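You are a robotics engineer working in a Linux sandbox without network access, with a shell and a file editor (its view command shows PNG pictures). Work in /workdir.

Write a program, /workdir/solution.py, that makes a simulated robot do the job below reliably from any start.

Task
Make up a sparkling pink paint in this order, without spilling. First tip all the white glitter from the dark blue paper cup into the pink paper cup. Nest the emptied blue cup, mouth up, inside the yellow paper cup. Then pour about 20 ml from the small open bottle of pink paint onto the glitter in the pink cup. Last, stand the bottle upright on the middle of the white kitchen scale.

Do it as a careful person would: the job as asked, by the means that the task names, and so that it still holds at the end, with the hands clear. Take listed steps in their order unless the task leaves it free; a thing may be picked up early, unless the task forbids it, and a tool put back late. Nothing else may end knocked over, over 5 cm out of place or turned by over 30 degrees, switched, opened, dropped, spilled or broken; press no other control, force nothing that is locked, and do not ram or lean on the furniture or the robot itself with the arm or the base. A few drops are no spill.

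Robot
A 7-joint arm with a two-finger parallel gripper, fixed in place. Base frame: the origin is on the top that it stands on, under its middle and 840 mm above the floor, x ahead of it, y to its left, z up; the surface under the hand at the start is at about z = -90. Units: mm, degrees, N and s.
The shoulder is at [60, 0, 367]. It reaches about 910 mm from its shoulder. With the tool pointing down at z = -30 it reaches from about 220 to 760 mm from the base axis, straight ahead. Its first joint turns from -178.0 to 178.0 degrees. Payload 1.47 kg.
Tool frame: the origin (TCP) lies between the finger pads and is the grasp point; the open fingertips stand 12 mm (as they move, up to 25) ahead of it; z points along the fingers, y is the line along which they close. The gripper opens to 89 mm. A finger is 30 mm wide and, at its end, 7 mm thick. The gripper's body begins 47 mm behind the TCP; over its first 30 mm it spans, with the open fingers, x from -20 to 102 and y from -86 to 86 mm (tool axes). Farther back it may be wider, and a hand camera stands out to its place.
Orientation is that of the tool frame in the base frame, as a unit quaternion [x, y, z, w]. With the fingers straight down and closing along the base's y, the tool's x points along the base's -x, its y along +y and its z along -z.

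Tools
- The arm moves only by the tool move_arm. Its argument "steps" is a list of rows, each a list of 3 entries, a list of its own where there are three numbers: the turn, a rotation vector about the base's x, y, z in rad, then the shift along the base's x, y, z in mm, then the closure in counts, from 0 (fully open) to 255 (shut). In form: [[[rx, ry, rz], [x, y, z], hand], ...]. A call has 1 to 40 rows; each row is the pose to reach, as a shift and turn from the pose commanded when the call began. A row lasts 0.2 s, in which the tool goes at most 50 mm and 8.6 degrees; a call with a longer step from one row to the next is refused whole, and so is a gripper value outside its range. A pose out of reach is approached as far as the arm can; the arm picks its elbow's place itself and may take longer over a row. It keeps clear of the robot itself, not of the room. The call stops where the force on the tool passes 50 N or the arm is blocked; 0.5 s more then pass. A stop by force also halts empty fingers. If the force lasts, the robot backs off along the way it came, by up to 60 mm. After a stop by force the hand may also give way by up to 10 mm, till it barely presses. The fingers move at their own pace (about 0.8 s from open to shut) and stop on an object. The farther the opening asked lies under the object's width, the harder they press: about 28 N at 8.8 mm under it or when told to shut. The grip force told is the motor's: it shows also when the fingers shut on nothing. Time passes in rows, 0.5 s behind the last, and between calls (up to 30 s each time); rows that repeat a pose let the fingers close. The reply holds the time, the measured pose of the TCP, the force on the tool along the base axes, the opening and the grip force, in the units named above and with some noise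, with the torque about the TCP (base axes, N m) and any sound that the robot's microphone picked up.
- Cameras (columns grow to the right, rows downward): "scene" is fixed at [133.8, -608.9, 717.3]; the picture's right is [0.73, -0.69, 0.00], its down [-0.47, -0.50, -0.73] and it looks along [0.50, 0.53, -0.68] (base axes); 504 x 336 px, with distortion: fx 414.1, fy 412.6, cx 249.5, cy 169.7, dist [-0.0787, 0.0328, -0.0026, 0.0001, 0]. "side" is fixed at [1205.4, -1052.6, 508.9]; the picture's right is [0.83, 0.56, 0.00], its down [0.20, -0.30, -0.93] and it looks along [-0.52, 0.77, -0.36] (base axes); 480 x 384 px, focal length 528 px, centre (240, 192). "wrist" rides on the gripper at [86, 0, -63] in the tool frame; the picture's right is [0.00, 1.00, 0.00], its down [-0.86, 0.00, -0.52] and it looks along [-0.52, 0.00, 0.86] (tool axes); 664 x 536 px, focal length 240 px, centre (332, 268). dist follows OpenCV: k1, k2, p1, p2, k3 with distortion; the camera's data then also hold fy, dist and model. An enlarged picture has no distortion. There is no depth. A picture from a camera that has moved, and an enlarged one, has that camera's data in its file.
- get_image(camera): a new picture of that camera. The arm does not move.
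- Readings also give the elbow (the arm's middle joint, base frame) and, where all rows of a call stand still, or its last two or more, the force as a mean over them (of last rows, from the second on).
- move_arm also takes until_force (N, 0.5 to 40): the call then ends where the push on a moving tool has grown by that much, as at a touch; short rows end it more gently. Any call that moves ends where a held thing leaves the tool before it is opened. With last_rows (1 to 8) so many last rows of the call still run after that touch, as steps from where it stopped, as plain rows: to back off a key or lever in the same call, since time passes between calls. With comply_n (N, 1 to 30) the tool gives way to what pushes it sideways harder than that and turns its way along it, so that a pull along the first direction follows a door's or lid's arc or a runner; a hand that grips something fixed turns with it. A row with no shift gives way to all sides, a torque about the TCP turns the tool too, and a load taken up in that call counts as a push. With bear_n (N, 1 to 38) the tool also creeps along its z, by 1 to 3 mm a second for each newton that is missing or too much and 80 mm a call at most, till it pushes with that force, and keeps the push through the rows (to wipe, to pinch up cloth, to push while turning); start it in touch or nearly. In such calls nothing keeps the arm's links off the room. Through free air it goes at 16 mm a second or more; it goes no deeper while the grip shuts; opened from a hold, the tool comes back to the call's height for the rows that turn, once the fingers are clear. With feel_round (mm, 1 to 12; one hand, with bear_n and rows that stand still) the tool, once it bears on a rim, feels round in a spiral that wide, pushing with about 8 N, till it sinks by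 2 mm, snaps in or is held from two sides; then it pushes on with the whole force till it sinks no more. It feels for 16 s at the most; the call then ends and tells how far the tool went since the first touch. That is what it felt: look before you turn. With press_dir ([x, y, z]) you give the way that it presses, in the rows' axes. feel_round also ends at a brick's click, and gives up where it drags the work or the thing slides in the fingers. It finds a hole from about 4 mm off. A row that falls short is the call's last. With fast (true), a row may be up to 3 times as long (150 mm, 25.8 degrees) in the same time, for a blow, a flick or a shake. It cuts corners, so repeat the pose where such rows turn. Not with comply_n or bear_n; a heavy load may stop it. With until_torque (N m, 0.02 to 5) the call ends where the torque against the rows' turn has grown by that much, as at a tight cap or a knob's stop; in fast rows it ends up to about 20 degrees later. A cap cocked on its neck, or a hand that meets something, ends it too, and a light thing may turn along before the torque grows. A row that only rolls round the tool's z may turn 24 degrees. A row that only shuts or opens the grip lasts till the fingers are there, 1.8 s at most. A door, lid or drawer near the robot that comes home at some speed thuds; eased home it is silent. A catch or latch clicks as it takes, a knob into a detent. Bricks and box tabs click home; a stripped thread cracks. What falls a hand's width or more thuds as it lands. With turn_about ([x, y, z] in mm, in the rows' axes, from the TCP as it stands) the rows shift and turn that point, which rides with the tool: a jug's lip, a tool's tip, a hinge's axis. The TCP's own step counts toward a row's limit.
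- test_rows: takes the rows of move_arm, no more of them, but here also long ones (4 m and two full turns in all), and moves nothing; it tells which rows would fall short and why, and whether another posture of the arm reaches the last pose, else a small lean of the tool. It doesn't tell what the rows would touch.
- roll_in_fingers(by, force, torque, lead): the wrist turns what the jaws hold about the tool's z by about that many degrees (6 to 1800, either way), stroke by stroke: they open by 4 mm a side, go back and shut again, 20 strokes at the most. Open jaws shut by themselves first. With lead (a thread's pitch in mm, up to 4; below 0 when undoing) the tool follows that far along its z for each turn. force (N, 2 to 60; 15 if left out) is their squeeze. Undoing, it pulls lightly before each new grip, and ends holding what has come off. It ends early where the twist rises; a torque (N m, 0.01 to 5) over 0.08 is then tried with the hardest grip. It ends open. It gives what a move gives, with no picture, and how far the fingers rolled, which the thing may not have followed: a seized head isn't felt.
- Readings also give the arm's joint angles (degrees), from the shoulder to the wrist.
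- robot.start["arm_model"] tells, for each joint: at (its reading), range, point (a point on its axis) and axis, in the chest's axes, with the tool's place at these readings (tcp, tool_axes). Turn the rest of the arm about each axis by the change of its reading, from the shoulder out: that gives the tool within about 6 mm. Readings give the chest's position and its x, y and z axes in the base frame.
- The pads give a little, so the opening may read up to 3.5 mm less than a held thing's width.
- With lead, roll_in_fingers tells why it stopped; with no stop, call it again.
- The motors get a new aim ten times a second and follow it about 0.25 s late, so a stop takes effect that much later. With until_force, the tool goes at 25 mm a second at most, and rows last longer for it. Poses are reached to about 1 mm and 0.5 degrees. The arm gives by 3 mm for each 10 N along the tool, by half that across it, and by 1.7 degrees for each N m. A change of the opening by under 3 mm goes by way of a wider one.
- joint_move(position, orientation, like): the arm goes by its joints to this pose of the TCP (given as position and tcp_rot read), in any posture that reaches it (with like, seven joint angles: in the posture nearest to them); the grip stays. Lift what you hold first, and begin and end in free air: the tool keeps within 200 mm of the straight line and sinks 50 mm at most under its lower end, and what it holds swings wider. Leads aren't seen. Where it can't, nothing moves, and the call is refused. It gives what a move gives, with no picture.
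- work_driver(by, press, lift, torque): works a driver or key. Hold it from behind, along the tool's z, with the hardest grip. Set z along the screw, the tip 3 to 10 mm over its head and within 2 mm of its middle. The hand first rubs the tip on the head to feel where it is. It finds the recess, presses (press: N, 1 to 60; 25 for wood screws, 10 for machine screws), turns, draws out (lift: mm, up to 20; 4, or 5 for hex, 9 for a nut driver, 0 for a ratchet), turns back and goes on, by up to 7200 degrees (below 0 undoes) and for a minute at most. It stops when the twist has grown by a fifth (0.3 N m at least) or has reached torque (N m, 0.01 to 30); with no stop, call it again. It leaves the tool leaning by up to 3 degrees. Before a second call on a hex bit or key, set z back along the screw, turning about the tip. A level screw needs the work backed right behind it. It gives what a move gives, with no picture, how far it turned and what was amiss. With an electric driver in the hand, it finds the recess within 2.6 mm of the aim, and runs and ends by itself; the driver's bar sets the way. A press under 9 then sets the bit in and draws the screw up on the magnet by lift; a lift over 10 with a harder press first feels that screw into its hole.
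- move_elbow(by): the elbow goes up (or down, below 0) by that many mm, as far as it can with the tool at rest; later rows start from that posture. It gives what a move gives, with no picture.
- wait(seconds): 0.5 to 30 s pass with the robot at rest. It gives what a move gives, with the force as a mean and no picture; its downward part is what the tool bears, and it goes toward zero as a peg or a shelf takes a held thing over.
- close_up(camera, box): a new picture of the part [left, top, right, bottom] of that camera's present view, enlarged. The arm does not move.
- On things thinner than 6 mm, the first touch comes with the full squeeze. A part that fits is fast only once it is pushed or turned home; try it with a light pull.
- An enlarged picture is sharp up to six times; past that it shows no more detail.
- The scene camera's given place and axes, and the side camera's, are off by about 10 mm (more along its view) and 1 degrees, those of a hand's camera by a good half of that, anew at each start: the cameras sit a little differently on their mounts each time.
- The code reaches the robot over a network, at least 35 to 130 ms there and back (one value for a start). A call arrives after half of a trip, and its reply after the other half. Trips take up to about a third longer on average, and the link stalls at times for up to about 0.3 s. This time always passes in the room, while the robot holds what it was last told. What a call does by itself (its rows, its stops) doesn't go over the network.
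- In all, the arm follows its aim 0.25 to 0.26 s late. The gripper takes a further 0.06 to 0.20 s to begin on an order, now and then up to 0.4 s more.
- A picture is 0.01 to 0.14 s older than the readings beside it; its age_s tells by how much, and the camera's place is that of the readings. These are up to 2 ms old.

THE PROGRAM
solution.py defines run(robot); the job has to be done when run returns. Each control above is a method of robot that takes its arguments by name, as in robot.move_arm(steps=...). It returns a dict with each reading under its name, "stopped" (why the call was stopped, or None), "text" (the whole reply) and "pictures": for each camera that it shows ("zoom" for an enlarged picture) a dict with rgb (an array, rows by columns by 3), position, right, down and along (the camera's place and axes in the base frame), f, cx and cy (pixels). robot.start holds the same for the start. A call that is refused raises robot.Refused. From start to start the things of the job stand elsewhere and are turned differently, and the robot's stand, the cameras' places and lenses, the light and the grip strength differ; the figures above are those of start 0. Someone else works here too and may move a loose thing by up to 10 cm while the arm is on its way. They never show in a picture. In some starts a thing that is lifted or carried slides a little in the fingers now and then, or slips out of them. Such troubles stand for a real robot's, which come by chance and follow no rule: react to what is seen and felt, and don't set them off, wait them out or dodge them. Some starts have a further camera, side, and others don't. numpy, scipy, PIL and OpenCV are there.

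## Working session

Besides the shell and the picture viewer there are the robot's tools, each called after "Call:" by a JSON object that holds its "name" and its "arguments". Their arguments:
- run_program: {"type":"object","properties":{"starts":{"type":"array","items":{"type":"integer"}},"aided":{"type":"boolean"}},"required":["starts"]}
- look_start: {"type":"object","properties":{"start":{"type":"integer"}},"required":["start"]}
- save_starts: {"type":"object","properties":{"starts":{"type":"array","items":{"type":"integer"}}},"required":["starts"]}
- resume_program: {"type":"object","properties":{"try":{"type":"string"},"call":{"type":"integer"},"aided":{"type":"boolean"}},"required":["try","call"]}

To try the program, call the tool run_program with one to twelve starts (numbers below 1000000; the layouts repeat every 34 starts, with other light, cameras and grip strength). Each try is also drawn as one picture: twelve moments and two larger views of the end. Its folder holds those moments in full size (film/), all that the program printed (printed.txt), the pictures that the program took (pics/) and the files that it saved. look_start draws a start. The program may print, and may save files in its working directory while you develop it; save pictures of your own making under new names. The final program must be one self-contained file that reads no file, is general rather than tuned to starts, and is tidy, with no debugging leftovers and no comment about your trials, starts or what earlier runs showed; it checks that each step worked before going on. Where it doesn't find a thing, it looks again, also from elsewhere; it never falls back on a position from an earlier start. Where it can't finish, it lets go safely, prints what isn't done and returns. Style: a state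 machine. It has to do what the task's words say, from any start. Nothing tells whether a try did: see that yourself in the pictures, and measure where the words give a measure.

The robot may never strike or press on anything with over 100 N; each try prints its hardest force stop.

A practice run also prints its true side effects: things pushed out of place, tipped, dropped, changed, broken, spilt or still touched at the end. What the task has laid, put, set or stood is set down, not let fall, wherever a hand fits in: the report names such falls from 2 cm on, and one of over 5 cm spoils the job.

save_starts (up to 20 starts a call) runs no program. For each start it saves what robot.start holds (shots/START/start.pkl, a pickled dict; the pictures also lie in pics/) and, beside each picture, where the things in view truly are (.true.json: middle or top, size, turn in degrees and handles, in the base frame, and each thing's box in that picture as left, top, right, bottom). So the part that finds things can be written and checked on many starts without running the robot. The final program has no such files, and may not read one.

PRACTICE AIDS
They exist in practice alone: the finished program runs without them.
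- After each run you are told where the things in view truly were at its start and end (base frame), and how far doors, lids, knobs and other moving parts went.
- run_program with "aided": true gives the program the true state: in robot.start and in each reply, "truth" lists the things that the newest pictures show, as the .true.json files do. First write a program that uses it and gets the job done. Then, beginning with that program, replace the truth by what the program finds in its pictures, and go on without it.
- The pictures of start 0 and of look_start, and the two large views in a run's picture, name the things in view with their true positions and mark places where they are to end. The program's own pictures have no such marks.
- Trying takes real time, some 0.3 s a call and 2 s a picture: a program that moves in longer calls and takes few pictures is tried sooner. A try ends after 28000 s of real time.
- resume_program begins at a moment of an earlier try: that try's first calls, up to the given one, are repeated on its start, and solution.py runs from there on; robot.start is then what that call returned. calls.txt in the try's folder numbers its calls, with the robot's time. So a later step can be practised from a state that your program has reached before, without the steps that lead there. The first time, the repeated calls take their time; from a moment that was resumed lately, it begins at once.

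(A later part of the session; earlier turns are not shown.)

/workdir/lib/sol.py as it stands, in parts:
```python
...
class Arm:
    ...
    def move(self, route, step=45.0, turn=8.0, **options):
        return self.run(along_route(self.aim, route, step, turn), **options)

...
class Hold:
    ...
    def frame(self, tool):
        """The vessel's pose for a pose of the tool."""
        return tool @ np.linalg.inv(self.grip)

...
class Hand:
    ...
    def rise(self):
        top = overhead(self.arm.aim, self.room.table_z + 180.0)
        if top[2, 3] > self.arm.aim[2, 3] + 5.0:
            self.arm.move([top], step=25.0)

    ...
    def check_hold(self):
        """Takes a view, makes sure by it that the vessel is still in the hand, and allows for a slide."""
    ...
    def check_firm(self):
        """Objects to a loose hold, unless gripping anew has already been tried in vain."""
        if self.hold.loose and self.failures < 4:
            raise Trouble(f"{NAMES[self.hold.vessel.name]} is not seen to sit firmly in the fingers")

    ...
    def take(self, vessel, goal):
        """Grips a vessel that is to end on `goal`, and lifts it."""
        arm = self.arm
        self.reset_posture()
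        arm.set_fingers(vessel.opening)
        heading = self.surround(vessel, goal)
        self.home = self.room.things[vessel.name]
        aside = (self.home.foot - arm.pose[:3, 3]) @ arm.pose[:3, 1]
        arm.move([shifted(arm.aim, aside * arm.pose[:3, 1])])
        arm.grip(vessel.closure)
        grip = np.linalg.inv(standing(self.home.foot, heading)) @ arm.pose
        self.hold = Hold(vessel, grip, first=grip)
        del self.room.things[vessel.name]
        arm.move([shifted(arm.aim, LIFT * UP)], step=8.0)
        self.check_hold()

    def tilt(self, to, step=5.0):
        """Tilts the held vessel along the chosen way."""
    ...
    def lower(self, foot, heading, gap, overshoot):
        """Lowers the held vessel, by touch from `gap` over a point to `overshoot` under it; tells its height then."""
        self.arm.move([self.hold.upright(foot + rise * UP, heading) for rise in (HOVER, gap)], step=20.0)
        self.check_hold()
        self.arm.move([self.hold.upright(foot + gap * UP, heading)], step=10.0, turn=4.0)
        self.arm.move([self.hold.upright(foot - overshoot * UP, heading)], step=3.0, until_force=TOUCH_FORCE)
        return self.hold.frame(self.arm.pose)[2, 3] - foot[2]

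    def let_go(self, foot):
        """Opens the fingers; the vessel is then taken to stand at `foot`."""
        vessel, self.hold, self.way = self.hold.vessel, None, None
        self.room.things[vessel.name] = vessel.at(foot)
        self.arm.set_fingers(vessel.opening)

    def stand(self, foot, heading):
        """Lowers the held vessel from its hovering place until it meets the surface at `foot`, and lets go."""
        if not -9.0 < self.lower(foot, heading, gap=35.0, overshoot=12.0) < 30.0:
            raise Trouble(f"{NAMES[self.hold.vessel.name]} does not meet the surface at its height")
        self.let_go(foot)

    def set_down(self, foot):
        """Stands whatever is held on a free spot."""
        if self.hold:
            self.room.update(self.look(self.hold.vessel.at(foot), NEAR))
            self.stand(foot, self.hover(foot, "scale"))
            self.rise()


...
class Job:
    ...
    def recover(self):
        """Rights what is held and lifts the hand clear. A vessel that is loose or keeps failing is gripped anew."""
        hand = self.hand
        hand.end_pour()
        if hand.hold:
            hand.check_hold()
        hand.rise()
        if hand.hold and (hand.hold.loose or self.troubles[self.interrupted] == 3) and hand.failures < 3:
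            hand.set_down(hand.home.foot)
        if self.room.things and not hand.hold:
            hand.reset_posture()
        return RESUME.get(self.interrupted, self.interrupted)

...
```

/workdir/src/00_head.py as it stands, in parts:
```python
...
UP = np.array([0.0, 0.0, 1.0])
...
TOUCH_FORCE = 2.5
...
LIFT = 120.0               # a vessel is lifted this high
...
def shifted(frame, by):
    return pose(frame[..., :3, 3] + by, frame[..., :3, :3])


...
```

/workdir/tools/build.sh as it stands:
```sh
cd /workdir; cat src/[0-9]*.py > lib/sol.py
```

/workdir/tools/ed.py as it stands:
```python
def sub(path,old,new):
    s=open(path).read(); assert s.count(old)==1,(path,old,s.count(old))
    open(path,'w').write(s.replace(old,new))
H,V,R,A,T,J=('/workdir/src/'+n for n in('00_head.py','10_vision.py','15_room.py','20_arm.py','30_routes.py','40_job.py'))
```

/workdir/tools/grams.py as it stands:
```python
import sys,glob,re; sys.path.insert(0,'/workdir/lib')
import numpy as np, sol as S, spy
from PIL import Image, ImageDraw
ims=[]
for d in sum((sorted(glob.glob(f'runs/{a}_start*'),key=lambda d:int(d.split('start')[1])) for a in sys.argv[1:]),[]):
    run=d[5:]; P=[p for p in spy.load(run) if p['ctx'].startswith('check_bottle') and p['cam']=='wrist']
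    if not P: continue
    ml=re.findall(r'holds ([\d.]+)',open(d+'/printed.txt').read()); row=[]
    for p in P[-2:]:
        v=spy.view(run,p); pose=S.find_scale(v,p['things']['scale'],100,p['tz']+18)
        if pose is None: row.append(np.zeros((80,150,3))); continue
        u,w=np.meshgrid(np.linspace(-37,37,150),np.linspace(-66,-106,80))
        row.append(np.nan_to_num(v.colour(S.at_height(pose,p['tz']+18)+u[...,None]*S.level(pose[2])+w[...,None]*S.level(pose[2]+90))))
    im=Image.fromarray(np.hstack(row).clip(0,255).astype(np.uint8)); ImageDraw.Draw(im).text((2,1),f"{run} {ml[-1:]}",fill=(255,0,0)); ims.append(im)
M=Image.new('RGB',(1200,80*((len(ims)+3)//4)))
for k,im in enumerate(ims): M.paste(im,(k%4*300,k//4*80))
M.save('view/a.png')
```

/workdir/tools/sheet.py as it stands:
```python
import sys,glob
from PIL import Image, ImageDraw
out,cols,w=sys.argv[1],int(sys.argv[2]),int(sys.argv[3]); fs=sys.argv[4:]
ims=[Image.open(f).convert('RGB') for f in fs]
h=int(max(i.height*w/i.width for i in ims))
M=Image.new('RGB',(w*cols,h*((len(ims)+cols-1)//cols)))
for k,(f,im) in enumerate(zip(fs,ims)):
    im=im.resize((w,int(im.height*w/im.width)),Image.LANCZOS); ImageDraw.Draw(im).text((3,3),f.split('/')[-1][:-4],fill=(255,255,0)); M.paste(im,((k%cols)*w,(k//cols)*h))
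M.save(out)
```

Call:
{"name": "run_program", "arguments": {"starts": [68,69,70,71,72,73,74,75,76,77], "aided": true}}

```text
start 68: the program ran to its end; ended at 172 s after 128 calls; force stops 0; side effects: none; picture: runs/032_start68/film.png
truly, at the start (base frame, mm): paper cup middle [785.0, -399.0, -54.0], turned -55.0 degrees; paper cup middle [606.0, -218.0, -54.0], turned 152.0 degrees; paper cup middle [623.0, 97.0, -54.0], turned 125.0 degrees; paint bottle middle [746.0, -278.0, -46.0], turned 176.0 degrees; kitchen scale pan top [458.0, -64.0, -72.0], turned 0.0 degrees; sponge middle [230.0, -90.0, 16.0]; kitchen scale middle [458.0, -82.0, -81.0], turned 0.0 degrees; kitchen scale tare button middle [513.0, -168.0, -71.0], slid to -0.0 (shut 0.0, open 2.0)
truly, at the end (base frame, mm): paper cup middle [624.0, 98.0, -27.0], turned -18.0 degrees; paper cup middle [606.0, -218.0, -54.0], turned 152.0 degrees; paper cup middle [624.0, 98.0, -54.0], turned 125.0 degrees; paint bottle middle [458.0, -63.0, -28.0], turned -111.0 degrees; kitchen scale pan top [458.0, -64.0, -72.0], turned 0.0 degrees; sponge middle [230.0, -90.0, 16.0]; kitchen scale middle [458.0, -82.0, -81.0], turned 0.0 degrees; kitchen scale tare button middle [513.0, -168.0, -71.0], slid to -0.0 (shut 0.0, open 2.0); cotton rag middle [14.0, -56.0, 3.0], its own corners [[-117.0, -181.0, 3.0], [121.0, -189.0, 4.0], [133.0, 52.0, 3.0], [-103.0, 62.0, 5.0]], 100% lying open
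truly, parts that move: kitchen scale tare button slides from 0 (shut) to 2 (open) mm: -0 at the start, -0 to -0 on the way, -0 at the end; tool drawer slides from 0 (shut) to 310 (open) mm: 0 at the start, 0 to 0 on the way, 0 at the end; lamp button slides from 0 (shut) to 3 (open) mm: -0 at the start, -0 to -0 on the way, -0 at the end
The pink cup holds 20.0 ml of paint.
The bottle stands 2 mm from the middle of the pan.
The job is done.

start 69: the program ran to its end; ended at 174 s after 128 calls; force stops 0; side effects: none; picture: runs/032_start69/film.png
truly, at the start (base frame, mm): paper cup middle [222.0, -492.0, -54.0], turned 34.0 degrees; paper cup middle [441.0, -531.0, -54.0], turned 73.0 degrees; paper cup middle [581.0, -358.0, -54.0], turned -58.0 degrees; paint bottle middle [61.0, -417.0, -46.0], turned -71.0 degrees; kitchen scale pan top [301.0, -276.0, -72.0], turned -45.0 degrees; sponge middle [134.0, -120.0, 16.0]; kitchen scale tare button middle [267.0, -388.0, -71.0], slid to -0.0 (shut 0.0, open 2.0); kitchen scale middle [289.0, -288.0, -81.0], turned -45.0 degrees
truly, at the end (base frame, mm): paper cup middle [581.0, -358.0, -27.0], turned 111.0 degrees; paper cup middle [441.0, -531.0, -54.0], turned 73.0 degrees; paper cup middle [581.0, -358.0, -54.0], turned -57.0 degrees; paint bottle middle [302.0, -276.0, -28.0], turned 125.0 degrees; kitchen scale pan top [301.0, -276.0, -72.0], turned -45.0 degrees; sponge middle [134.0, -120.0, 16.0]; kitchen scale middle [289.0, -288.0, -81.0], turned -45.0 degrees; kitchen scale tare button middle [267.0, -388.0, -71.0], slid to -0.0 (shut 0.0, open 2.0); cotton rag middle [5.0, 57.0, 3.0], its own corners [[-175.0, 61.0, 3.0], [-13.0, -113.0, 4.0], [167.0, 49.0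, 3.0], [6.0, 223.0, 5.0]], 100% lying open
truly, parts that move: kitchen scale tare button slides from 0 (shut) to 2 (open) mm: -0 at the start, -0 to -0 on the way, -0 at the end; lamp button slides from 0 (shut) to 3 (open) mm: -0 at the start, -0 to -0 on the way, -0 at the end
The pink cup holds 20.0 ml of paint.
The bottle stands 2 mm from the middle of the pan.
The job is done.

start 70: the program ran to its end; ended at 175 s after 128 calls; force stops 0; side effects: none; picture: runs/032_start70/film.png
truly, at the start (base frame, mm): paper cup middle [688.0, -265.0, -54.0], turned -70.0 degrees; paper cup middle [786.0, -124.0, -54.0], turned -3.0 degrees; paper cup middle [622.0, -56.0, -54.0], turned -117.0 degrees; paint bottle middle [551.0, -333.0, -46.0], turned 130.0 degrees; kitchen scale pan top [458.0, -124.0, -72.0], turned 0.0 degrees; sponge middle [230.0, -40.0, 16.0]
truly, at the end (base frame, mm): paper cup middle [622.0, -56.0, -30.0], turned -50.0 degrees; paper cup middle [786.0, -124.0, -54.0], turned -3.0 degrees; paper cup middle [622.0, -56.0, -54.0], turned -117.0 degrees; paint bottle middle [458.0, -125.0, -28.0], turned 102.0 degrees; kitchen scale pan top [458.0, -124.0, -72.0], turned 0.0 degrees; sponge middle [230.0, -40.0, 16.0]; kitchen scale middle [458.0, -142.0, -81.0], turned 0.0 degrees; kitchen scale tare button middle [513.0, -228.0, -71.0], slid to -0.0 (shut 0.0, open 2.0); cotton rag middle [14.0, -6.0, 3.0], its own corners [[-117.0, -131.0, 3.0], [121.0, -139.0, 4.0], [133.0, 102.0, 3.0], [-103.0, 112.0, 5.0]], 100% lying open; lamp plug middle [680.0, 288.0, 70.0], turned 0.0 degrees
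truly, parts that move: kitchen scale tare button slides from 0 (shut) to 2 (open) mm: -0 at the start, -0 to -0 on the way, -0 at the end; lamp button slides from 0 (shut) to 3 (open) mm: -0 at the start, -0 to -0 on the way, -0 at the end
The pink cup holds 19.6 ml of paint.
The bottle stands 2 mm from the middle of the pan.
The job is done.

start 71: the program ran to its end; ended at 178 s after 128 calls; force stops 0; side effects: none; picture: runs/032_start71/film.png
truly, at the start (base frame, mm): paper cup middle [515.0, 448.0, -54.0], turned 142.0 degrees; paper cup middle [596.0, 364.0, -54.0], turned -62.0 degrees; paper cup middle [364.0, 476.0, -54.0], turned -155.0 degrees; paint bottle middle [684.0, 290.0, -46.0], turned -126.0 degrees; kitchen scale pan top [402.0, 307.0, -72.0], turned 45.0 degrees; lamp plug middle [242.0, 649.0, 70.0], turned 45.0 degrees; sponge middle [156.0, 99.0, 16.0]; lamp cord middle [345.0, 663.0, -65.0]
truly, at the end (base frame, mm): paper cup middle [364.0, 476.0, -26.0], turned 167.0 degrees; paper cup middle [596.0, 364.0, -54.0], turned -62.0 degrees; paper cup middle [364.0, 476.0, -54.0], turned -155.0 degrees; paint bottle middle [403.0, 307.0, -28.0], turned -78.0 degrees; kitchen scale pan top [402.0, 307.0, -72.0], turned 45.0 degrees; sponge middle [156.0, 99.0, 16.0]; kitchen scale middle [414.0, 294.0, -81.0], turned 45.0 degrees; lamp plug middle [242.0, 649.0, 70.0], turned 45.0 degrees; kitchen scale tare button middle [514.0, 272.0, -71.0], slid to -0.0 (shut 0.0, open 2.0); lamp cord middle [345.0, 663.0, -65.0]; cotton rag middle [-21.0, -30.0, 3.0], its own corners [[-25.0, -211.0, 3.0], [149.0, -48.0, 4.0], [-13.0, 131.0, 3.0], [-188.0, -29.0, 5.0]], 100% lying open
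truly, parts that move: kitchen scale tare button slides from 0 (shut) to 2 (open) mm: -0 at the start, -0 to -0 on the way, -0 at the end; lamp button slides from 0 (shut) to 3 (open) mm: -0 at the start, -0 to -0 on the way, -0 at the end
The pink cup holds 19.2 ml of paint.
The bottle stands 3 mm from the middle of the pan.
The job is done.

start 72: the program ran to its end; ended at 168 s after 128 calls; force stops 0; side effects: none; picture: runs/032_start72/film.png
truly, at the start (base frame, mm): paper cup middle [566.0, -281.0, -54.0], turned -24.0 degrees; paper cup middle [584.0, -37.0, -54.0], turned -65.0 degrees; paper cup middle [616.0, 73.0, -54.0], turned -131.0 degrees; paint bottle middle [403.0, -394.0, -46.0], turned -12.0 degrees; kitchen scale pan top [408.0, -191.0, -72.0], turned 0.0 degrees; sponge middle [180.0, -90.0, 16.0]; kitchen scale middle [408.0, -209.0, -81.0], turned 0.0 degrees; kitchen scale tare button middle [463.0, -295.0, -71.0], slid to -0.0 (shut 0.0, open 2.0)
truly, at the end (base frame, mm): paper cup middle [618.0, 73.0, -27.0], turned 12.0 degrees; paper cup middle [584.0, -37.0, -54.0], turned -65.0 degrees; paper cup middle [618.0, 73.0, -54.0], turned -130.0 degrees; paint bottle middle [406.0, -192.0, -28.0], turned -8.0 degrees; kitchen scale pan top [408.0, -191.0, -72.0], turned 0.0 degrees; sponge middle [180.0, -90.0, 16.0]; kitchen scale middle [408.0, -209.0, -81.0], turned 0.0 degrees; kitchen scale tare button middle [463.0, -295.0, -71.0], slid to -0.0 (shut 0.0, open 2.0); cotton rag middle [-36.0, -56.0, 3.0], its own corners [[-167.0, -181.0, 3.0], [71.0, -189.0, 4.0], [83.0, 52.0, 3.0], [-153.0, 62.0, 5.0]], 100% lying open; lamp plug middle [630.0, 238.0, 70.0], turned 0.0 degrees
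truly, parts that move: kitchen scale tare button slides from 0 (shut) to 2 (open) mm: -0 at the start, -0 to -0 on the way, -0 at the end; lamp button slides from 0 (shut) to 3 (open) mm: -0 at the start, -0 to -0 on the way, -0 at the end
The pink cup holds 19.2 ml of paint.
The bottle stands 3 mm from the middle of the pan.
The job is done.

start 73: the program ran to its end; ended at 168 s after 128 calls; force stops 0; side effects: none; picture: runs/032_start73/film.png
truly, at the start (base frame, mm): paper cup middle [492.0, -372.0, -54.0], turned -165.0 degrees; paper cup middle [624.0, -118.0, -54.0], turned 153.0 degrees; paper cup middle [716.0, -226.0, -54.0], turned 17.0 degrees; paint bottle middle [766.0, -310.0, -46.0], turned 119.0 degrees; kitchen scale pan top [467.0, -117.0, -72.0], turned 0.0 degrees; lamp plug middle [630.0, 238.0, 70.0], turned 0.0 degrees
truly, at the end (base frame, mm): paper cup middle [716.0, -226.0, -30.0], turned -118.0 degrees; paper cup middle [624.0, -118.0, -54.0], turned 153.0 degrees; paper cup middle [716.0, -226.0, -54.0], turned 17.0 degrees; paint bottle middle [467.0, -118.0, -28.0], turned 167.0 degrees; kitchen scale pan top [467.0, -117.0, -72.0], turned 0.0 degrees; sponge middle [180.0, -90.0, 16.0]; kitchen scale middle [467.0, -135.0, -81.0], turned 0.0 degrees; kitchen scale tare button middle [522.0, -221.0, -71.0], slid to -0.0 (shut 0.0, open 2.0); cotton rag middle [-36.0, -56.0, 3.0], its own corners [[-167.0, -181.0, 3.0], [71.0, -189.0, 4.0], [83.0, 52.0, 3.0], [-153.0, 62.0, 5.0]], 100% lying open
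truly, parts that move: kitchen scale tare button slides from 0 (shut) to 2 (open) mm: -0 at the start, -0 to -0 on the way, -0 at the end; lamp button slides from 0 (shut) to 3 (open) mm: -0 at the start, -0 to -0 on the way, -0 at the end
The pink cup holds 23.1 ml of paint.
The bottle stands 0 mm from the middle of the pan.
The job is done.

start 74: the program ran to its end; ended at 179 s after 129 calls; force stops 0; side effects: none; picture: runs/032_start74/film.png
truly, at the start (base frame, mm): paper cup middle [723.0, -168.0, -54.0], turned -56.0 degrees; paper cup middle [626.0, -12.0, -54.0], turned 163.0 degrees; paper cup middle [620.0, 110.0, -54.0], turned -134.0 degrees; paint bottle middle [609.0, -305.0, -46.0], turned 27.0 degrees; kitchen scale pan top [408.0, 28.0, -72.0], turned 0.0 degrees; kitchen scale tare button middle [463.0, -76.0, -71.0], slid to -0.0 (shut 0.0, open 2.0); kitchen scale middle [408.0, 10.0, -81.0], turned 0.0 degrees; sponge middle [180.0, 10.0, 16.0]
truly, at the end (base frame, mm): paper cup middle [620.0, 110.0, -27.0], turned -28.0 degrees; paper cup middle [626.0, -12.0, -54.0], turned 163.0 degrees; paper cup middle [620.0, 110.0, -54.0], turned -134.0 degrees; paint bottle middle [408.0, 26.0, -28.0], turned 151.0 degrees; kitchen scale pan top [408.0, 28.0, -72.0], turned 0.0 degrees; kitchen scale tare button middle [463.0, -76.0, -71.0], slid to -0.0 (shut 0.0, open 2.0); sponge middle [180.0, 10.0, 16.0]; kitchen scale middle [408.0, 10.0, -81.0], turned 0.0 degrees; cotton rag middle [-36.0, 44.0, 3.0], its own corners [[-167.0, -81.0, 3.0], [71.0, -89.0, 4.0], [83.0, 152.0, 3.0], [-153.0, 162.0, 5.0]], 100% lying open
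truly, parts that move: kitchen scale tare button slides from 0 (shut) to 2 (open) mm: -0 at the start, -0 to -0 on the way, -0 at the end; lamp button slides from 0 (shut) to 3 (open) mm: -0 at the start, -0 to -0 on the way, -0 at the end
The pink cup holds 18.3 ml of paint.
The bottle stands 0 mm from the middle of the pan.
The job is done.

start 75: the program ran to its end; ended at 175 s after 128 calls; force stops 0; side effects: none; picture: runs/032_start75/film.png
truly, at the start (base frame, mm): paper cup middle [662.0, -464.0, -54.0], turned 158.0 degrees; paper cup middle [691.0, -260.0, -54.0], turned -151.0 degrees; paper cup middle [673.0, 31.0, -54.0], turned -171.0 degrees; paint bottle middle [328.0, -463.0, -46.0], turned -14.0 degrees; kitchen scale pan top [408.0, -213.0, -72.0], turned 0.0 degrees; lamp plug middle [630.0, 238.0, 70.0], turned 0.0 degrees; sponge middle [180.0, -90.0, 16.0]; kitchen scale middle [408.0, -231.0, -81.0], turned 0.0 degrees; kitchen scale tare button middle [463.0, -317.0, -71.0], slid to -0.0 (shut 0.0, open 2.0)
truly, at the end (base frame, mm): paper cup middle [674.0, 31.0, -27.0], turned -164.0 degrees; paper cup middle [691.0, -260.0, -54.0], turned -151.0 degrees; paper cup middle [674.0, 31.0, -54.0], turned -171.0 degrees; paint bottle middle [406.0, -215.0, -28.0], turned -16.0 degrees; kitchen scale pan top [408.0, -213.0, -72.0], turned 0.0 degrees; sponge middle [180.0, -90.0, 16.0]; kitchen scale middle [408.0, -231.0, -81.0], turned 0.0 degrees; kitchen scale tare button middle [463.0, -317.0, -71.0], slid to -0.0 (shut 0.0, open 2.0); cotton rag middle [-36.0, -56.0, 3.0], its own corners [[-167.0, -181.0, 3.0], [71.0, -189.0, 4.0], [83.0, 52.0, 3.0], [-153.0, 62.0, 5.0]], 100% lying open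; lamp plug middle [630.0, 238.0, 70.0], turned 0.0 degrees
truly, parts that move: kitchen scale tare button slides from 0 (shut) to 2 (open) mm: -0 at the start, -0 to -0 on the way, -0 at the end; lamp button slides from 0 (shut) to 3 (open) mm: -0 at the start, -0 to -0 on the way, -0 at the end
The pink cup holds 20.0 ml of paint.
The bottle stands 3 mm from the middle of the pan.
The job is done.

start 76: the program ran to its end; ended at 173 s after 126 calls; force stops 0; side effects: none; picture: runs/032_start76/film.png
truly, at the start (base frame, mm): paper cup middle [598.0, -443.0, -54.0], turned 148.0 degrees; paper cup middle [573.0, -191.0, -54.0], turned -170.0 degrees; paper cup middle [436.0, 53.0, -54.0], turned 31.0 degrees; paint bottle middle [366.0, -460.0, -46.0], turned 57.0 degrees; kitchen scale pan top [408.0, -177.0, -72.0], turned 0.0 degrees; kitchen scale middle [408.0, -195.0, -81.0], turned 0.0 degrees; kitchen scale tare button middle [463.0, -281.0, -71.0], slid to -0.0 (shut 0.0, open 2.0); sponge middle [180.0, -90.0, 16.0]
truly, at the end (base frame, mm): paper cup middle [436.0, 53.0, -30.0], turned -103.0 degrees; paper cup middle [573.0, -191.0, -54.0], turned -170.0 degrees; paper cup middle [436.0, 53.0, -54.0], turned 32.0 degrees; paint bottle middle [407.0, -180.0, -28.0], turned 59.0 degrees; kitchen scale pan top [408.0, -177.0, -72.0], turned 0.0 degrees; sponge middle [180.0, -90.0, 16.0]; kitchen scale middle [408.0, -195.0, -81.0], turned 0.0 degrees; kitchen scale tare button middle [463.0, -281.0, -71.0], slid to -0.0 (shut 0.0, open 2.0); cotton rag middle [-36.0, -56.0, 3.0], its own corners [[-167.0, -181.0, 3.0], [71.0, -189.0, 4.0], [83.0, 52.0, 3.0], [-153.0, 62.0, 5.0]], 100% lying open
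truly, parts that move: kitchen scale tare button slides from 0 (shut) to 2 (open) mm: -0 at the start, -0 to -0 on the way, -0 at the end
The pink cup holds 17.4 ml of paint.
The bottle stands 2 mm from the middle of the pan.
The job is done.

start 77: the program ran to its end; ended at 263 s after 200 calls; force stops 0; side effects: none; picture: runs/032_start77/film.png
truly, at the start (base frame, mm): paper cup middle [812.0, -338.0, -54.0], turned -123.0 degrees; paper cup middle [632.0, -32.0, -54.0], turned -22.0 degrees; paper cup middle [482.0, 180.0, -54.0], turned -64.0 degrees; paint bottle middle [464.0, -380.0, -46.0], turned 117.0 degrees; kitchen scale pan top [458.0, -54.0, -72.0], turned 0.0 degrees; sponge middle [230.0, -90.0, 16.0]; kitchen scale tare button middle [513.0, -158.0, -71.0], slid to -0.0 (shut 0.0, open 2.0); kitchen scale middle [458.0, -72.0, -81.0], turned 0.0 degrees
truly, at the end (base frame, mm): paper cup middle [482.0, 181.0, -30.0], turned -43.0 degrees; paper cup middle [632.0, -32.0, -54.0], turned -22.0 degrees; paper cup middle [482.0, 181.0, -54.0], turned -66.0 degrees; paint bottle middle [456.0, -51.0, -28.0], turned -161.0 degrees; kitchen scale pan top [458.0, -54.0, -72.0], turned 0.0 degrees; sponge middle [230.0, -90.0, 16.0]; kitchen scale middle [458.0, -72.0, -81.0], turned 0.0 degrees; kitchen scale tare button middle [513.0, -158.0, -71.0], slid to -0.0 (shut 0.0, open 2.0); cotton rag middle [14.0, -56.0, 3.0], its own corners [[-117.0, -181.0, 3.0], [121.0, -189.0, 4.0], [133.0, 52.0, 3.0], [-103.0, 62.0, 5.0]], 100% lying open
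truly, parts that move: kitchen scale tare button slides from 0 (shut) to 2 (open) mm: -0 at the start, -0 to -0 on the way, -0 at the end; lamp button slides from 0 (shut) to 3 (open) mm: -0 at the start, -0 to -0 on the way, -0 at the end
TAKE_BOTTLE: stopped in row 12: the held thing left the tool; the commanded pose is now the measured one
RECOVER: the bottle is not in the hand
POUR_PAINT: the bottle is not seen to sit firmly in the fingers
The pink cup holds 19.6 ml of paint.
The bottle stands 3 mm from the middle of the pan.
The job is done.
```

```bash
cd /workdir; ls runs | tail -12; cat solution.py | head; python3 tools/summ.py 032; python3 tools/grams.py 032
```

```text
031_start56
031_start57
032_start68
032_start69
032_start70
032_start71
032_start72
032_start73
032_start74
032_start75
032_start76
032_start77
import sys; sys.path.insert(0,'/workdir/lib')
import spy
def run(robot): spy.run(robot)
032_start68 P48 cost24:8.5 g0.0 g0.122 shift63:yellow=None low-0.1 shift69:yellow=None noglance70y P48 ml20.0 shift116:scale=None low-0.2 411 s
032_start69 P42 g0.0 H55:[2.9, -3.8, 2.6]19/20 g0.127 H59:[1.2, -1.3, 5.4]7/6 H63:[1.3, -1.7, 5.8]4/4 shift63:yellow=None H66:[1.2, -2.2, 5.5]1/0 low0.9 H69:[1.4, -2.0, 5.4]1/0 shift69:yellow=None noglance70y P42 ml20.0 shift116:scale=None low0.3 432 s
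032_start70 P36 g0.0 g0.11 shift63:yellow=None low-0.7 shift69:yellow=None noglance70y P42 ml19.5 shift116:scale=None low0.2 431 s
032_start71 P42 g0.0 g0.084 shift63:yellow=None low-1.1 shift69:yellow=None noglance70y P42 ml19.1 shift116:scale=None low0.5 464 s
032_start72 P42 g0.0 g0.11 shift63:yellow=None noglance64y low-0.3 shift69:yellow=None noglance70y P42 ml19.1 shift116:scale=None low0.0 385 s
032_start73 P36 g0.0 g0.102 shift63:yellow=None low-0.7 shift69:yellow=None noglance70y P42 cost82:10.8 H96:[-0.8, 0.4, 0.2]0/3 H101:[-1.9, 0.5, -4.0]57/55 ml23.0 shift116:scale=None low-0.2 450 s
032_start74 P42 g0.0 g0.108 shift64:yellow=None low0.2 shift70:yellow=None noglance71y P42 ml18.2 shift117:scale=None low0.2 459 s
032_start75 P42 g0.0 g0.109 shift63:yellow=None noglance64y low0.4 shift69:yellow=None noglance70y P42 ml20.0 low0.2 437 s
032_start76 P42 g0.0 g0.115 noglance60y shift63:yellow=None low0.2 shift68:yellow=None P42 ml17.4 shift114:scale=None low-0.7 438 s
032_start77 P42 cost24:3.1 H38:[1.6, 0.8, 0.8]4/0 H51:[-0.2, -0.8, -3.3]3/0 g0.0 g0.131 H59:[0.3, -0.1, -2.0]6/3 H63:[0.0, 0.8, -1.5]3/0 shift63:yellow=None H66:[0.4, 0.7, -1.4]3/0 low0.4 H69:[0.7, 0.7, -1.3]3/0 shift69:yellow=None noglance70y P48 LEFT92 <92 TAKE_BOTTLE: stopped in row 12: the held thing left the tool; th> noslide93 H93:[-0.3, 0.9, -58.8]1/0 noslide97 H97:[-0.7, -0.8, -62.8]0/0 noslide100 <101 RECOVER: the bottle is not in the hand> P48 <130 POUR_PAINT: the bottle is not seen to sit firmly in the fingers> low-0.9 P42 cost154:4.8 noglance169p ml19.5 low1.6 594 s
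```

View /workdir/view/a.png

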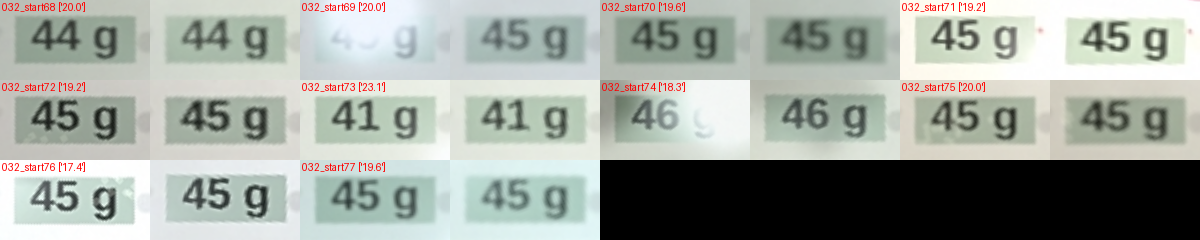

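```bash
cd /workdir; awk '$1>=88 && $1<=104 || /^ +(\[|truth)/ && f {print; f=1} $1>104 && $1+0==$1 {exit}' runs/032_start77/log.txt | cut -c1-230 | head -70; ls runs/032_start77/p09* runs/032_start77/p10*; python3 tools/sheet.py view/a.png 4 440 runs/032_start77/p089.png runs/032_start77/p093.png runs/032_start77/p097.png runs/032_start77/p100.png 2>&1 | tail -1
```

```text
 88 take_bottle/take             move1 t=120.4 p=[463.9, -380.7, -40.4] F=[0.4, -0.3, -0.4] w=60.7 g=0.0 q=[-13, 68, -15, 114, 40, -32, 18]  
 89 take_bottle/take/grip/set_fingers move1 t=122.1 p=[464.0, -380.7, -40.3] F=[-0.1, 0.2, 1.1] w=32.6 g=20.9 q=[-13, 68, -15, 114, 40, -32, 18]  
 90 take_bottle/take/grip/wait   wait t=123.1 p=[464.0, -380.7, -40.3] F=[0.4, -0.2, 0.4] w=32.6 g=21.1 q=[-13, 68, -15, 114, 40, -32, 18]  
 91 take_bottle/take/grip/wait   wait t=124.2 p=[464.0, -380.7, -40.3] F=[0.1, 0.4, 1.2] w=32.6 g=21.3 q=[-13, 68, -15, 114, 40, -32, 18]  
 92 take_bottle/take             move15 t=127.0 p=[464.5, -381.9, 36.4] F=[0.0, 0.4, -0.2] w=19.8 g=1.6 q=[-9, 55, -19, 123, 42, -28, 13] stopped in row 12: the held thing left the tool; the commanded pose is now the measured one 
        truth: bottle[465, -380, -27, 1]
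 93 recover/check_hold           PIC wrist wrist
      [refine_slide] [  6.1  -0.9 -31.6  -0.   -3.7] e0.00 shares [21 38 13  0  0]
      [refine_slide] [ 0.1 -0.1 -4.2  0.  -2.1] e0.00 shares [26  1  9  0  0]
      [find_slide] None
      [check_hold] HOLDERR [ -0.3   0.9 -58.8] tilt 1 vs 0
 94 recover/rise                 move3 t=128.7 p=[464.6, -380.8, 90.8] F=[-1.2, 0.4, -1.5] w=19.8 g=1.1 q=[-3, 46, -25, 128, 46, -22, 9]  
        truth: bottle[465, -379, 27, 1]
      [costs] best 0.0 of 76/99 
 96 recover/set_down/look        move4 t=130.2 p=[377.0, -300.1, 99.4] F=[-0.2, 0.6, -0.7] w=19.8 g=0.8 q=[-32, 34, -12, 158, -5, -53, 8]  
        truth: bottle[376, -299, 32, 1]
 97 recover/set_down/look/check_hold PIC wrist wrist
      [refine_slide] [  7.2  -0.6 -26.   -0.   -3.3] e0.00 shares [22 45 16  0  0]
      [refine_slide] [-1.7  0.1 -7.6  0.  -5.4] e0.00 shares [28  0  0 12  0]
      [find_slide] None
      [check_hold] HOLDERR [ -0.7  -0.8 -62.8] tilt 0 vs 0
      [update] scale[456.7 -55.2]
      [costs] best 0.3 of 8/11 -73.0
 99 recover/set_down/hover       move4 t=133.0 p=[460.6, -380.8, 42.9] F=[0.4, -0.9, -0.1] w=19.2 g=0.2 q=[-10, 53, -18, 124, 43, -29, 12]  
        truth: bottle[392, -308, -46, 0]
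100 recover/set_down/hover/check_hold PIC wrist wrist
      [refine_slide] [-25.9  -1.7 -18.8   0.  -16.5] e0.00 shares [29  2  0  0  1]
      [refine_slide] [ 1.  -0.2 -4.1  0.   7.4] e0.00 shares [20  0  0  0  0]
      [find_slide] None
101 recover/set_down/hover/check_hold/let_go/set_fingers move1 t=135.4 p=[460.5, -380.8, 42.8] F=[-0.2, -0.2, 0.6] w=60.9 g=0.0 q=[-10, 53, -18, 124, 43, -29, 12]  
102 recover/rise                 move2 t=136.3 p=[463.3, -381.0, 88.2] F=[0.0, 0.2, 0.1] w=60.9 g=0.1 q=[-5, 46, -23, 128, 46, -24, 8]  
      [costs] best 0.0 of 5/11 
104 recover/reset_posture        move9 t=138.7 p=[612.5, -86.1, 169.2] F=[0.7, 0.5, -0.6] w=60.9 g=0.0 q=[-9, 26, 1, 140, 1, -32, -1]  
runs/032_start77/p093.png
runs/032_start77/p097.png
runs/032_start77/p100.png
FileNotFoundError: [Errno 2] No such file or directory: 'runs/032_start77/p089.png'
```

```bash
cd /workdir; python3 - <<'E'
import sys; sys.path.insert(0,'tools')
from ed import *
sub(J,'''        arm.move([shifted(arm.aim, LIFT * UP)], step=8.0)
        self.check_hold()
''','''        arm.move([shifted(arm.aim, LIFT * UP)], step=8.0)
        self.check_hold()
        self.check_firm()
''')
sub(J,'''        if not -9.0 < self.lower(foot, heading, gap=35.0, overshoot=12.0) < 30.0:
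''','''        gap = 35.0 if self.hold.seen else 75.0
        if not -9.0 < self.lower(foot, heading, gap, overshoot=12.0) < gap - 5.0:
''')
sub(J,'''    def set_down(self, foot):
''','''    def put_back(self):
        """Lowers a vessel that may hang by its very top straight onto its old place, if it is still over that."""
        way_down = self.home.foot - self.hold.frame(self.arm.aim)[:3, 3]
        if np.linalg.norm(way_down[:2]) < 10.0:
            self.arm.move([shifted(self.arm.aim, way_down[2] * UP)], step=5.0, until_force=TOUCH_FORCE)
            self.let_go(self.home.foot)

    def set_down(self, foot):
''')
sub(J,'''        if hand.hold:
            hand.check_hold()
        hand.rise()
''','''        if hand.hold:
            hand.check_hold()
            if not hand.hold.seen:
                hand.put_back()
        hand.rise()
''')
E
sh tools/build.sh; sed -n '/^104 /,/^175 /p' runs/032_start77/log.txt | cut -c1-200 | grep -v "costs\|update" | sed -n 18,70p
```

```text
122 take_bottle/take/grip/set_fingers move1 t=159.3 p=[391.6, -306.8, -40.5] F=[-0.4, 0.5, 0.1] w=32.4 g=20.4 q=[-22, 74, 8, 89, 110, -54, -20]  
        truth: bottle[391, -308, -46, 0]
123 take_bottle/take/grip/wait   wait t=160.3 p=[391.6, -306.8, -40.5] F=[1.1, -1.0, 0.9] w=32.4 g=21.0 q=[-22, 74, 8, 89, 110, -54, -20]  
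124 take_bottle/take/grip/wait   wait t=161.4 p=[391.6, -306.8, -40.5] F=[0.3, -1.1, -0.4] w=32.4 g=21.6 q=[-22, 74, 8, 89, 110, -54, -20]  
125 take_bottle/take             move15 t=164.9 p=[389.6, -308.1, 78.7] F=[0.1, -0.1, -1.0] w=32.0 g=21.1 q=[-25, 54, 11, 102, 114, -57, -27]  
        truth: bottle[388, -311, 50, 0]
126 take_bottle/take/check_hold  PIC wrist wrist
      [refine_slide] [  3.1  -1.  -24.5  -0.   -0.2] e0.00 shares [79 45 75  0  0]
      [refine_slide] [-1.3 -0.4 -3.5 -0.  -9.2] e0.00 shares [19  1 11 18  0]
      [find_slide] [  3.1  -1.  -24.5  -0.   -0.2]
      [check_hold] HOLDERR [-0.1 -0.   0.2] tilt 0 vs 0
128 pour_paint/begin_pour/locate/look move15 t=169.1 p=[516.6, -25.7, 84.9] F=[0.4, -1.1, -0.6] w=32.0 g=21.3 q=[-16, 38, 14, 153, 7, -52, -12]  
        truth: bottle[520, -26, 56, 0]
129 pour_paint/begin_pour/locate/look/check_hold PIC wrist wrist
      [refine_slide] [ 0.4  0.8 -0.6  0.  -0.1] e-0.00 shares [49 51 47  0  0]
      [refine_slide] [ 0.4  0.8 -0.6  0.  -0.1] e-0.00 shares [49 51 47  0  0]
      [find_slide] [ 0.4  0.8 -0.6  0.  -0.1]
      [check_hold] HOLDERR [0.2 0.  0. ] tilt 0 vs 0
130 pour_paint/begin_pour/glance/enlarged PIC zoom scene
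      [glance] pink [652.1  -1.7] vs [632.  -31.4]
PRINT POUR_PAINT: the bottle is not seen to sit firmly in the fingers
131 recover/check_hold           PIC wrist wrist
      [refine_slide] [ 1.2  1.2 -0.7  0.   0.1] e-0.00 shares [51 56 45  0  0]
      [refine_slide] [ 1.2  1.2 -0.7  0.   0.1] e-0.00 shares [51 56 45  0  0]
      [find_slide] [ 1.2  1.2 -0.7  0.   0.1]
      [check_hold] HOLDERR [2.2 0.1 0. ] tilt 0 vs 0
132 recover/rise                 move1 t=171.1 p=[517.9, -25.5, 92.0] F=[-0.3, 0.0, -0.9] w=32.0 g=21.5 q=[-16, 36, 15, 153, 7, -50, -12]  
        truth: bottle[521, -26, 63, 0]
134 recover/set_down/look        move9 t=173.7 p=[360.2, -196.7, 98.0] F=[0.1, -0.3, -0.7] w=32.0 g=21.0 q=[-14, 34, 14, 156, 66, -53, 8]  
        truth: bottle[361, -200, 69, 0]
135 recover/set_down/look/check_hold PIC wrist wrist
      [refine_slide] [-0.2 -0.2  0.  -0.  -0.1] e-0.00 shares [78 33 55  0  0]
      [refine_slide] [-0.2 -0.2  0.  -0.  -0.1] e-0.00 shares [78 33 55  0  0]
      [find_slide] [-0.2 -0.2  0.  -0.  -0.1]
      [check_hold] HOLDERR [ 0.1 -0.2 -0.1] tilt 0 vs 0
137 recover/set_down/hover       move6 t=176.0 p=[394.9, -304.9, 69.7] F=[-0.1, 0.7, -0.9] w=32.0 g=20.9 q=[-26, 56, 12, 100, 113, -58, -26]  
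        truth: bottle[393, -308, 41, 0]
138 recover/set_down/hover/check_hold PIC wrist wrist
      [refine_slide] [ 0.5 -0.3 -0.  -0.  -0.1] e0.00 shares [79 41 74  0  0]
      [refine_slide] [ 0.5 -0.3 -0.  -0.  -0.1] e0.00 shares [79 41 74  0  0]
      [find_slide] [ 0.5 -0.3 -0.  -0.  -0.1]
      [check_hold] HOLDERR [ 0.3 -0.3  0.2] tilt 0 vs 0
139 recover/set_down/stand/lower move4 t=177.8 p=[392.9, -303.7, 20.3] F=[0.7, -0.6, -0.8] w=32.0 g=20.7 q=[-24, 64, 11, 97, 111, -56, -22]  
        truth: bottle[391, -307, -8, 0]
140 recover/set_down/stand/lower/check_hold PIC wrist wrist
      [refine_slide] [ 0.5 -0.2  0.1 -0.  -0.1] e0.00 shares [79 43 74  0  0]
      [refine_slide] [ 0.5 -0.2  0.2 -0.  -0.1] e0.00 shares [79 44 74  0  0]
      [find_slide] [ 0.5 -0.2  0.2 -0.  -0.1]
      [check_hold] HOLDERR [ 0.4 -0.2  0.6] tilt 0 vs 0
141 recover/set_down/stand/lower move1 t=179.1 p=[392.8, -303.7, 20.1] F=[0.2, 0.0, -0.7] w=32.0 g=21.6 q=[-24, 64, 11, 97, 111, -56, -22]  
        truth: bottle[391, -307, -9, 0]
142 recover/set_down/stand/lower move16 t=182.4 p=[394.0, -306.2, -16.8] F=[0.5, 0.5, 1.5] w=32.0 g=21.1 q=[-24, 70, 10, 92, 109, -55, -20] stopped in row 14: the force on the tool changed by as much 
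        truth: bottle[392, -310, -46, 0]
```

Call:
{"name": "run_program", "arguments": {"starts": [77,42,78,79,80,81], "aided": true}}

```text
start 77: the program ran to its end; ended at 177 s after 128 calls; force stops 0; side effects: none; picture: runs/033_start77/film.png
truly, at the start (base frame, mm): paper cup middle [812.0, -338.0, -54.0], turned -123.0 degrees; paper cup middle [632.0, -32.0, -54.0], turned -22.0 degrees; paper cup middle [482.0, 180.0, -54.0], turned -64.0 degrees; paint bottle middle [464.0, -380.0, -46.0], turned 117.0 degrees; kitchen scale pan top [458.0, -54.0, -72.0], turned 0.0 degrees; sponge middle [230.0, -90.0, 16.0]; kitchen scale tare button middle [513.0, -158.0, -71.0], slid to -0.0 (shut 0.0, open 2.0); kitchen scale middle [458.0, -72.0, -81.0], turned 0.0 degrees
truly, at the end (base frame, mm): paper cup middle [483.0, 183.0, -30.0], turned -42.0 degrees; paper cup middle [632.0, -32.0, -54.0], turned -22.0 degrees; paper cup middle [483.0, 183.0, -54.0], turned -64.0 degrees; paint bottle middle [459.0, -53.0, -28.0], turned -126.0 degrees; kitchen scale pan top [458.0, -54.0, -72.0], turned 0.0 degrees; sponge middle [230.0, -90.0, 16.0]; kitchen scale middle [458.0, -72.0, -81.0], turned 0.0 degrees; kitchen scale tare button middle [513.0, -158.0, -71.0], slid to -0.0 (shut 0.0, open 2.0); cotton rag middle [14.0, -56.0, 3.0], its own corners [[-117.0, -181.0, 3.0], [121.0, -189.0, 4.0], [133.0, 52.0, 3.0], [-103.0, 62.0, 5.0]], 100% lying open
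truly, parts that move: kitchen scale tare button slides from 0 (shut) to 2 (open) mm: -0 at the start, -0 to -0 on the way, -0 at the end; lamp button slides from 0 (shut) to 3 (open) mm: -0 at the start, -0 to -0 on the way, -0 at the end
The pink cup holds 19.2 ml of paint.
The bottle stands 2 mm from the middle of the pan.
The job is done.

start 42: the program ran to its end; ended at 220 s after 163 calls; force stops 0; side effects: none; picture: runs/033_start42/film.png
truly, at the start (base frame, mm): paper cup middle [598.0, -443.0, -54.0], turned 148.0 degrees; paper cup middle [573.0, -191.0, -54.0], turned -170.0 degrees; paper cup middle [436.0, 53.0, -54.0], turned 31.0 degrees; paint bottle middle [366.0, -460.0, -46.0], turned 57.0 degrees; kitchen scale pan top [408.0, -177.0, -72.0], turned 0.0 degrees; lamp plug middle [630.0, 238.0, 70.0], turned 0.0 degrees; sponge middle [180.0, -90.0, 16.0]
truly, at the end (base frame, mm): paper cup middle [436.0, 53.0, -30.0], turned -103.0 degrees; paper cup middle [573.0, -191.0, -54.0], turned -170.0 degrees; paper cup middle [436.0, 53.0, -54.0], turned 32.0 degrees; paint bottle middle [407.0, -177.0, -28.0], turned 93.0 degrees; kitchen scale pan top [408.0, -177.0, -72.0], turned 0.0 degrees; sponge middle [180.0, -90.0, 16.0]; kitchen scale middle [408.0, -195.0, -81.0], turned 0.0 degrees; kitchen scale tare button middle [463.0, -281.0, -71.0], slid to -0.0 (shut 0.0, open 2.0); cotton rag middle [-36.0, -56.0, 3.0], its own corners [[-167.0, -181.0, 3.0], [71.0, -189.0, 4.0], [83.0, 52.0, 3.0], [-153.0, 62.0, 5.0]], 100% lying open; lamp plug middle [630.0, 238.0, 70.0], turned 0.0 degrees
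truly, parts that move: kitchen scale tare button slides from 0 (shut) to 2 (open) mm: -0 at the start, -0 to -0 on the way, -0 at the end
TAKE_BOTTLE: the bottle is not seen to sit firmly in the fingers
The pink cup holds 19.2 ml of paint.
The bottle stands 1 mm from the middle of the pan.
The job is done.

start 78: the program ran to its end; ended at 182 s after 129 calls; force stops 0; side effects: none; picture: runs/033_start78/film.png
truly, at the start (base frame, mm): paper cup middle [789.0, -59.0, -54.0], turned 19.0 degrees; paper cup middle [663.0, -146.0, -54.0], turned 53.0 degrees; paper cup middle [572.0, 157.0, -54.0], turned 134.0 degrees; paint bottle middle [706.0, -321.0, -46.0], turned 7.0 degrees; kitchen scale pan top [458.0, -72.0, -72.0], turned 0.0 degrees; sponge middle [230.0, -90.0, 16.0]; kitchen scale tare button middle [513.0, -176.0, -71.0], slid to -0.0 (shut 0.0, open 2.0); kitchen scale middle [458.0, -90.0, -81.0], turned 0.0 degrees
truly, at the end (base frame, mm): paper cup middle [572.0, 157.0, -26.0], turned 57.0 degrees; paper cup middle [663.0, -146.0, -54.0], turned 53.0 degrees; paper cup middle [572.0, 157.0, -54.0], turned 134.0 degrees; paint bottle middle [458.0, -72.0, -28.0], turned 84.0 degrees; kitchen scale pan top [458.0, -72.0, -72.0], turned 0.0 degrees; sponge middle [230.0, -90.0, 16.0]; kitchen scale middle [458.0, -90.0, -81.0], turned 0.0 degrees; kitchen scale tare button middle [513.0, -176.0, -71.0], slid to -0.0 (shut 0.0, open 2.0); cotton rag middle [14.0, -56.0, 3.0], its own corners [[-117.0, -181.0, 3.0], [121.0, -189.0, 4.0], [133.0, 52.0, 3.0], [-103.0, 62.0, 5.0]], 100% lying open
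truly, parts that move: kitchen scale tare button slides from 0 (shut) to 2 (open) mm: -0 at the start, -0 to -0 on the way, -0 at the end; lamp button slides from 0 (shut) to 3 (open) mm: -0 at the start, -0 to -0 on the way, -0 at the end
The pink cup holds 17.4 ml of paint.
The bottle stands 1 mm from the middle of the pan.
The job is done.

start 79: the program ran to its end; ended at 177 s after 128 calls; force stops 0; side effects: none; picture: runs/033_start79/film.png
truly, at the start (base frame, mm): paper cup middle [786.0, 385.0, -54.0], turned 98.0 degrees; paper cup middle [594.0, 529.0, -54.0], turned -141.0 degrees; paper cup middle [389.0, 501.0, -54.0], turned -22.0 degrees; paint bottle middle [733.0, 233.0, -46.0], turned 156.0 degrees; kitchen scale pan top [454.0, 194.0, -72.0], turned 45.0 degrees; sponge middle [191.0, 134.0, 16.0]; lamp plug middle [278.0, 684.0, 70.0], turned 45.0 degrees
truly, at the end (base frame, mm): paper cup middle [390.0, 501.0, -26.0], turned 129.0 degrees; paper cup middle [594.0, 529.0, -54.0], turned -141.0 degrees; paper cup middle [390.0, 501.0, -54.0], turned -22.0 degrees; paint bottle middle [454.0, 194.0, -28.0], turned -136.0 degrees; kitchen scale pan top [454.0, 194.0, -72.0], turned 45.0 degrees; sponge middle [191.0, 134.0, 16.0]; kitchen scale middle [467.0, 181.0, -81.0], turned 45.0 degrees; kitchen scale tare button middle [566.0, 159.0, -71.0], slid to -0.0 (shut 0.0, open 2.0); cotton rag middle [14.0, 5.0, 3.0], its own corners [[10.0, -175.0, 3.0], [184.0, -13.0, 4.0], [22.0, 167.0, 3.0], [-152.0, 6.0, 5.0]], 100% lying open
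truly, parts that move: kitchen scale tare button slides from 0 (shut) to 2 (open) mm: -0 at the start, -0 to -0 on the way, -0 at the end; lamp button slides from 0 (shut) to 3 (open) mm: -0 at the start, -0 to -0 on the way, -0 at the end
The pink cup holds 20.0 ml of paint.
The bottle stands 2 mm from the middle of the pan.
The job is done.

start 80: the program ran to its end; ended at 174 s after 128 calls; force stops 0; side effects: none; picture: runs/033_start80/film.png
truly, at the start (base frame, mm): paper cup middle [695.0, 422.0, -54.0], turned 130.0 degrees; paper cup middle [522.0, 394.0, -54.0], turned 124.0 degrees; paper cup middle [299.0, 493.0, -54.0], turned -158.0 degrees; paint bottle middle [600.0, 144.0, -46.0], turned -147.0 degrees; kitchen scale pan top [417.0, 231.0, -72.0], turned 45.0 degrees; sponge middle [191.0, 134.0, 16.0]; lamp plug middle [278.0, 684.0, 70.0], turned 45.0 degrees
truly, at the end (base frame, mm): paper cup middle [298.0, 493.0, -27.0], turned 165.0 degrees; paper cup middle [522.0, 394.0, -54.0], turned 124.0 degrees; paper cup middle [298.0, 493.0, -54.0], turned -158.0 degrees; paint bottle middle [418.0, 230.0, -28.0], turned -36.0 degrees; kitchen scale pan top [417.0, 231.0, -72.0], turned 45.0 degrees; sponge middle [191.0, 134.0, 16.0]; kitchen scale middle [429.0, 218.0, -81.0], turned 45.0 degrees; kitchen scale tare button middle [529.0, 196.0, -71.0], slid to -0.0 (shut 0.0, open 2.0); cotton rag middle [14.0, 5.0, 3.0], its own corners [[10.0, -175.0, 3.0], [184.0, -13.0, 4.0], [22.0, 167.0, 3.0], [-152.0, 6.0, 5.0]], 100% lying open
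truly, parts that move: kitchen scale tare button slides from 0 (shut) to 2 (open) mm: -0 at the start, -0 to -0 on the way, -0 at the end; lamp button slides from 0 (shut) to 3 (open) mm: -0 at the start, -0 to -0 on the way, -0 at the end
The pink cup holds 20.0 ml of paint.
The bottle stands 2 mm from the middle of the pan.
The job is done.

start 81: the program ran to its end; ended at 183 s after 130 calls; force stops 0; side effects: none; picture: runs/033_start81/film.png
truly, at the start (base frame, mm): paper cup middle [391.0, 728.0, -54.0], turned -17.0 degrees; paper cup middle [243.0, 623.0, -54.0], turned 142.0 degrees; paper cup middle [205.0, 758.0, -54.0], turned 43.0 degrees; paint bottle middle [487.0, 667.0, -46.0], turned -9.0 degrees; kitchen scale pan top [215.0, 458.0, -72.0], turned 90.0 degrees; lamp plug middle [-238.0, 680.0, 70.0], turned 90.0 degrees; sponge middle [90.0, 230.0, 16.0]
truly, at the end (base frame, mm): paper cup middle [205.0, 757.0, -30.0], turned -1.0 degrees; paper cup middle [243.0, 623.0, -54.0], turned 142.0 degrees; paper cup middle [205.0, 757.0, -54.0], turned 44.0 degrees; paint bottle middle [214.0, 458.0, -28.0], turned -29.0 degrees; kitchen scale pan top [215.0, 458.0, -72.0], turned 90.0 degrees; sponge middle [90.0, 230.0, 16.0]; kitchen scale middle [233.0, 458.0, -81.0], turned 90.0 degrees; kitchen scale tare button middle [319.0, 513.0, -71.0], slid to -0.0 (shut 0.0, open 2.0); cotton rag middle [56.0, 14.0, 3.0], its own corners [[181.0, -117.0, 3.0], [189.0, 121.0, 4.0], [-52.0, 133.0, 3.0], [-62.0, -103.0, 5.0]], 100% lying open
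truly, parts that move: kitchen scale tare button slides from 0 (shut) to 2 (open) mm: -0 at the start, -0 to -0 on the way, -0 at the end
The pink cup holds 18.7 ml of paint.
The bottle stands 1 mm from the middle of the pan.
The job is done.
```

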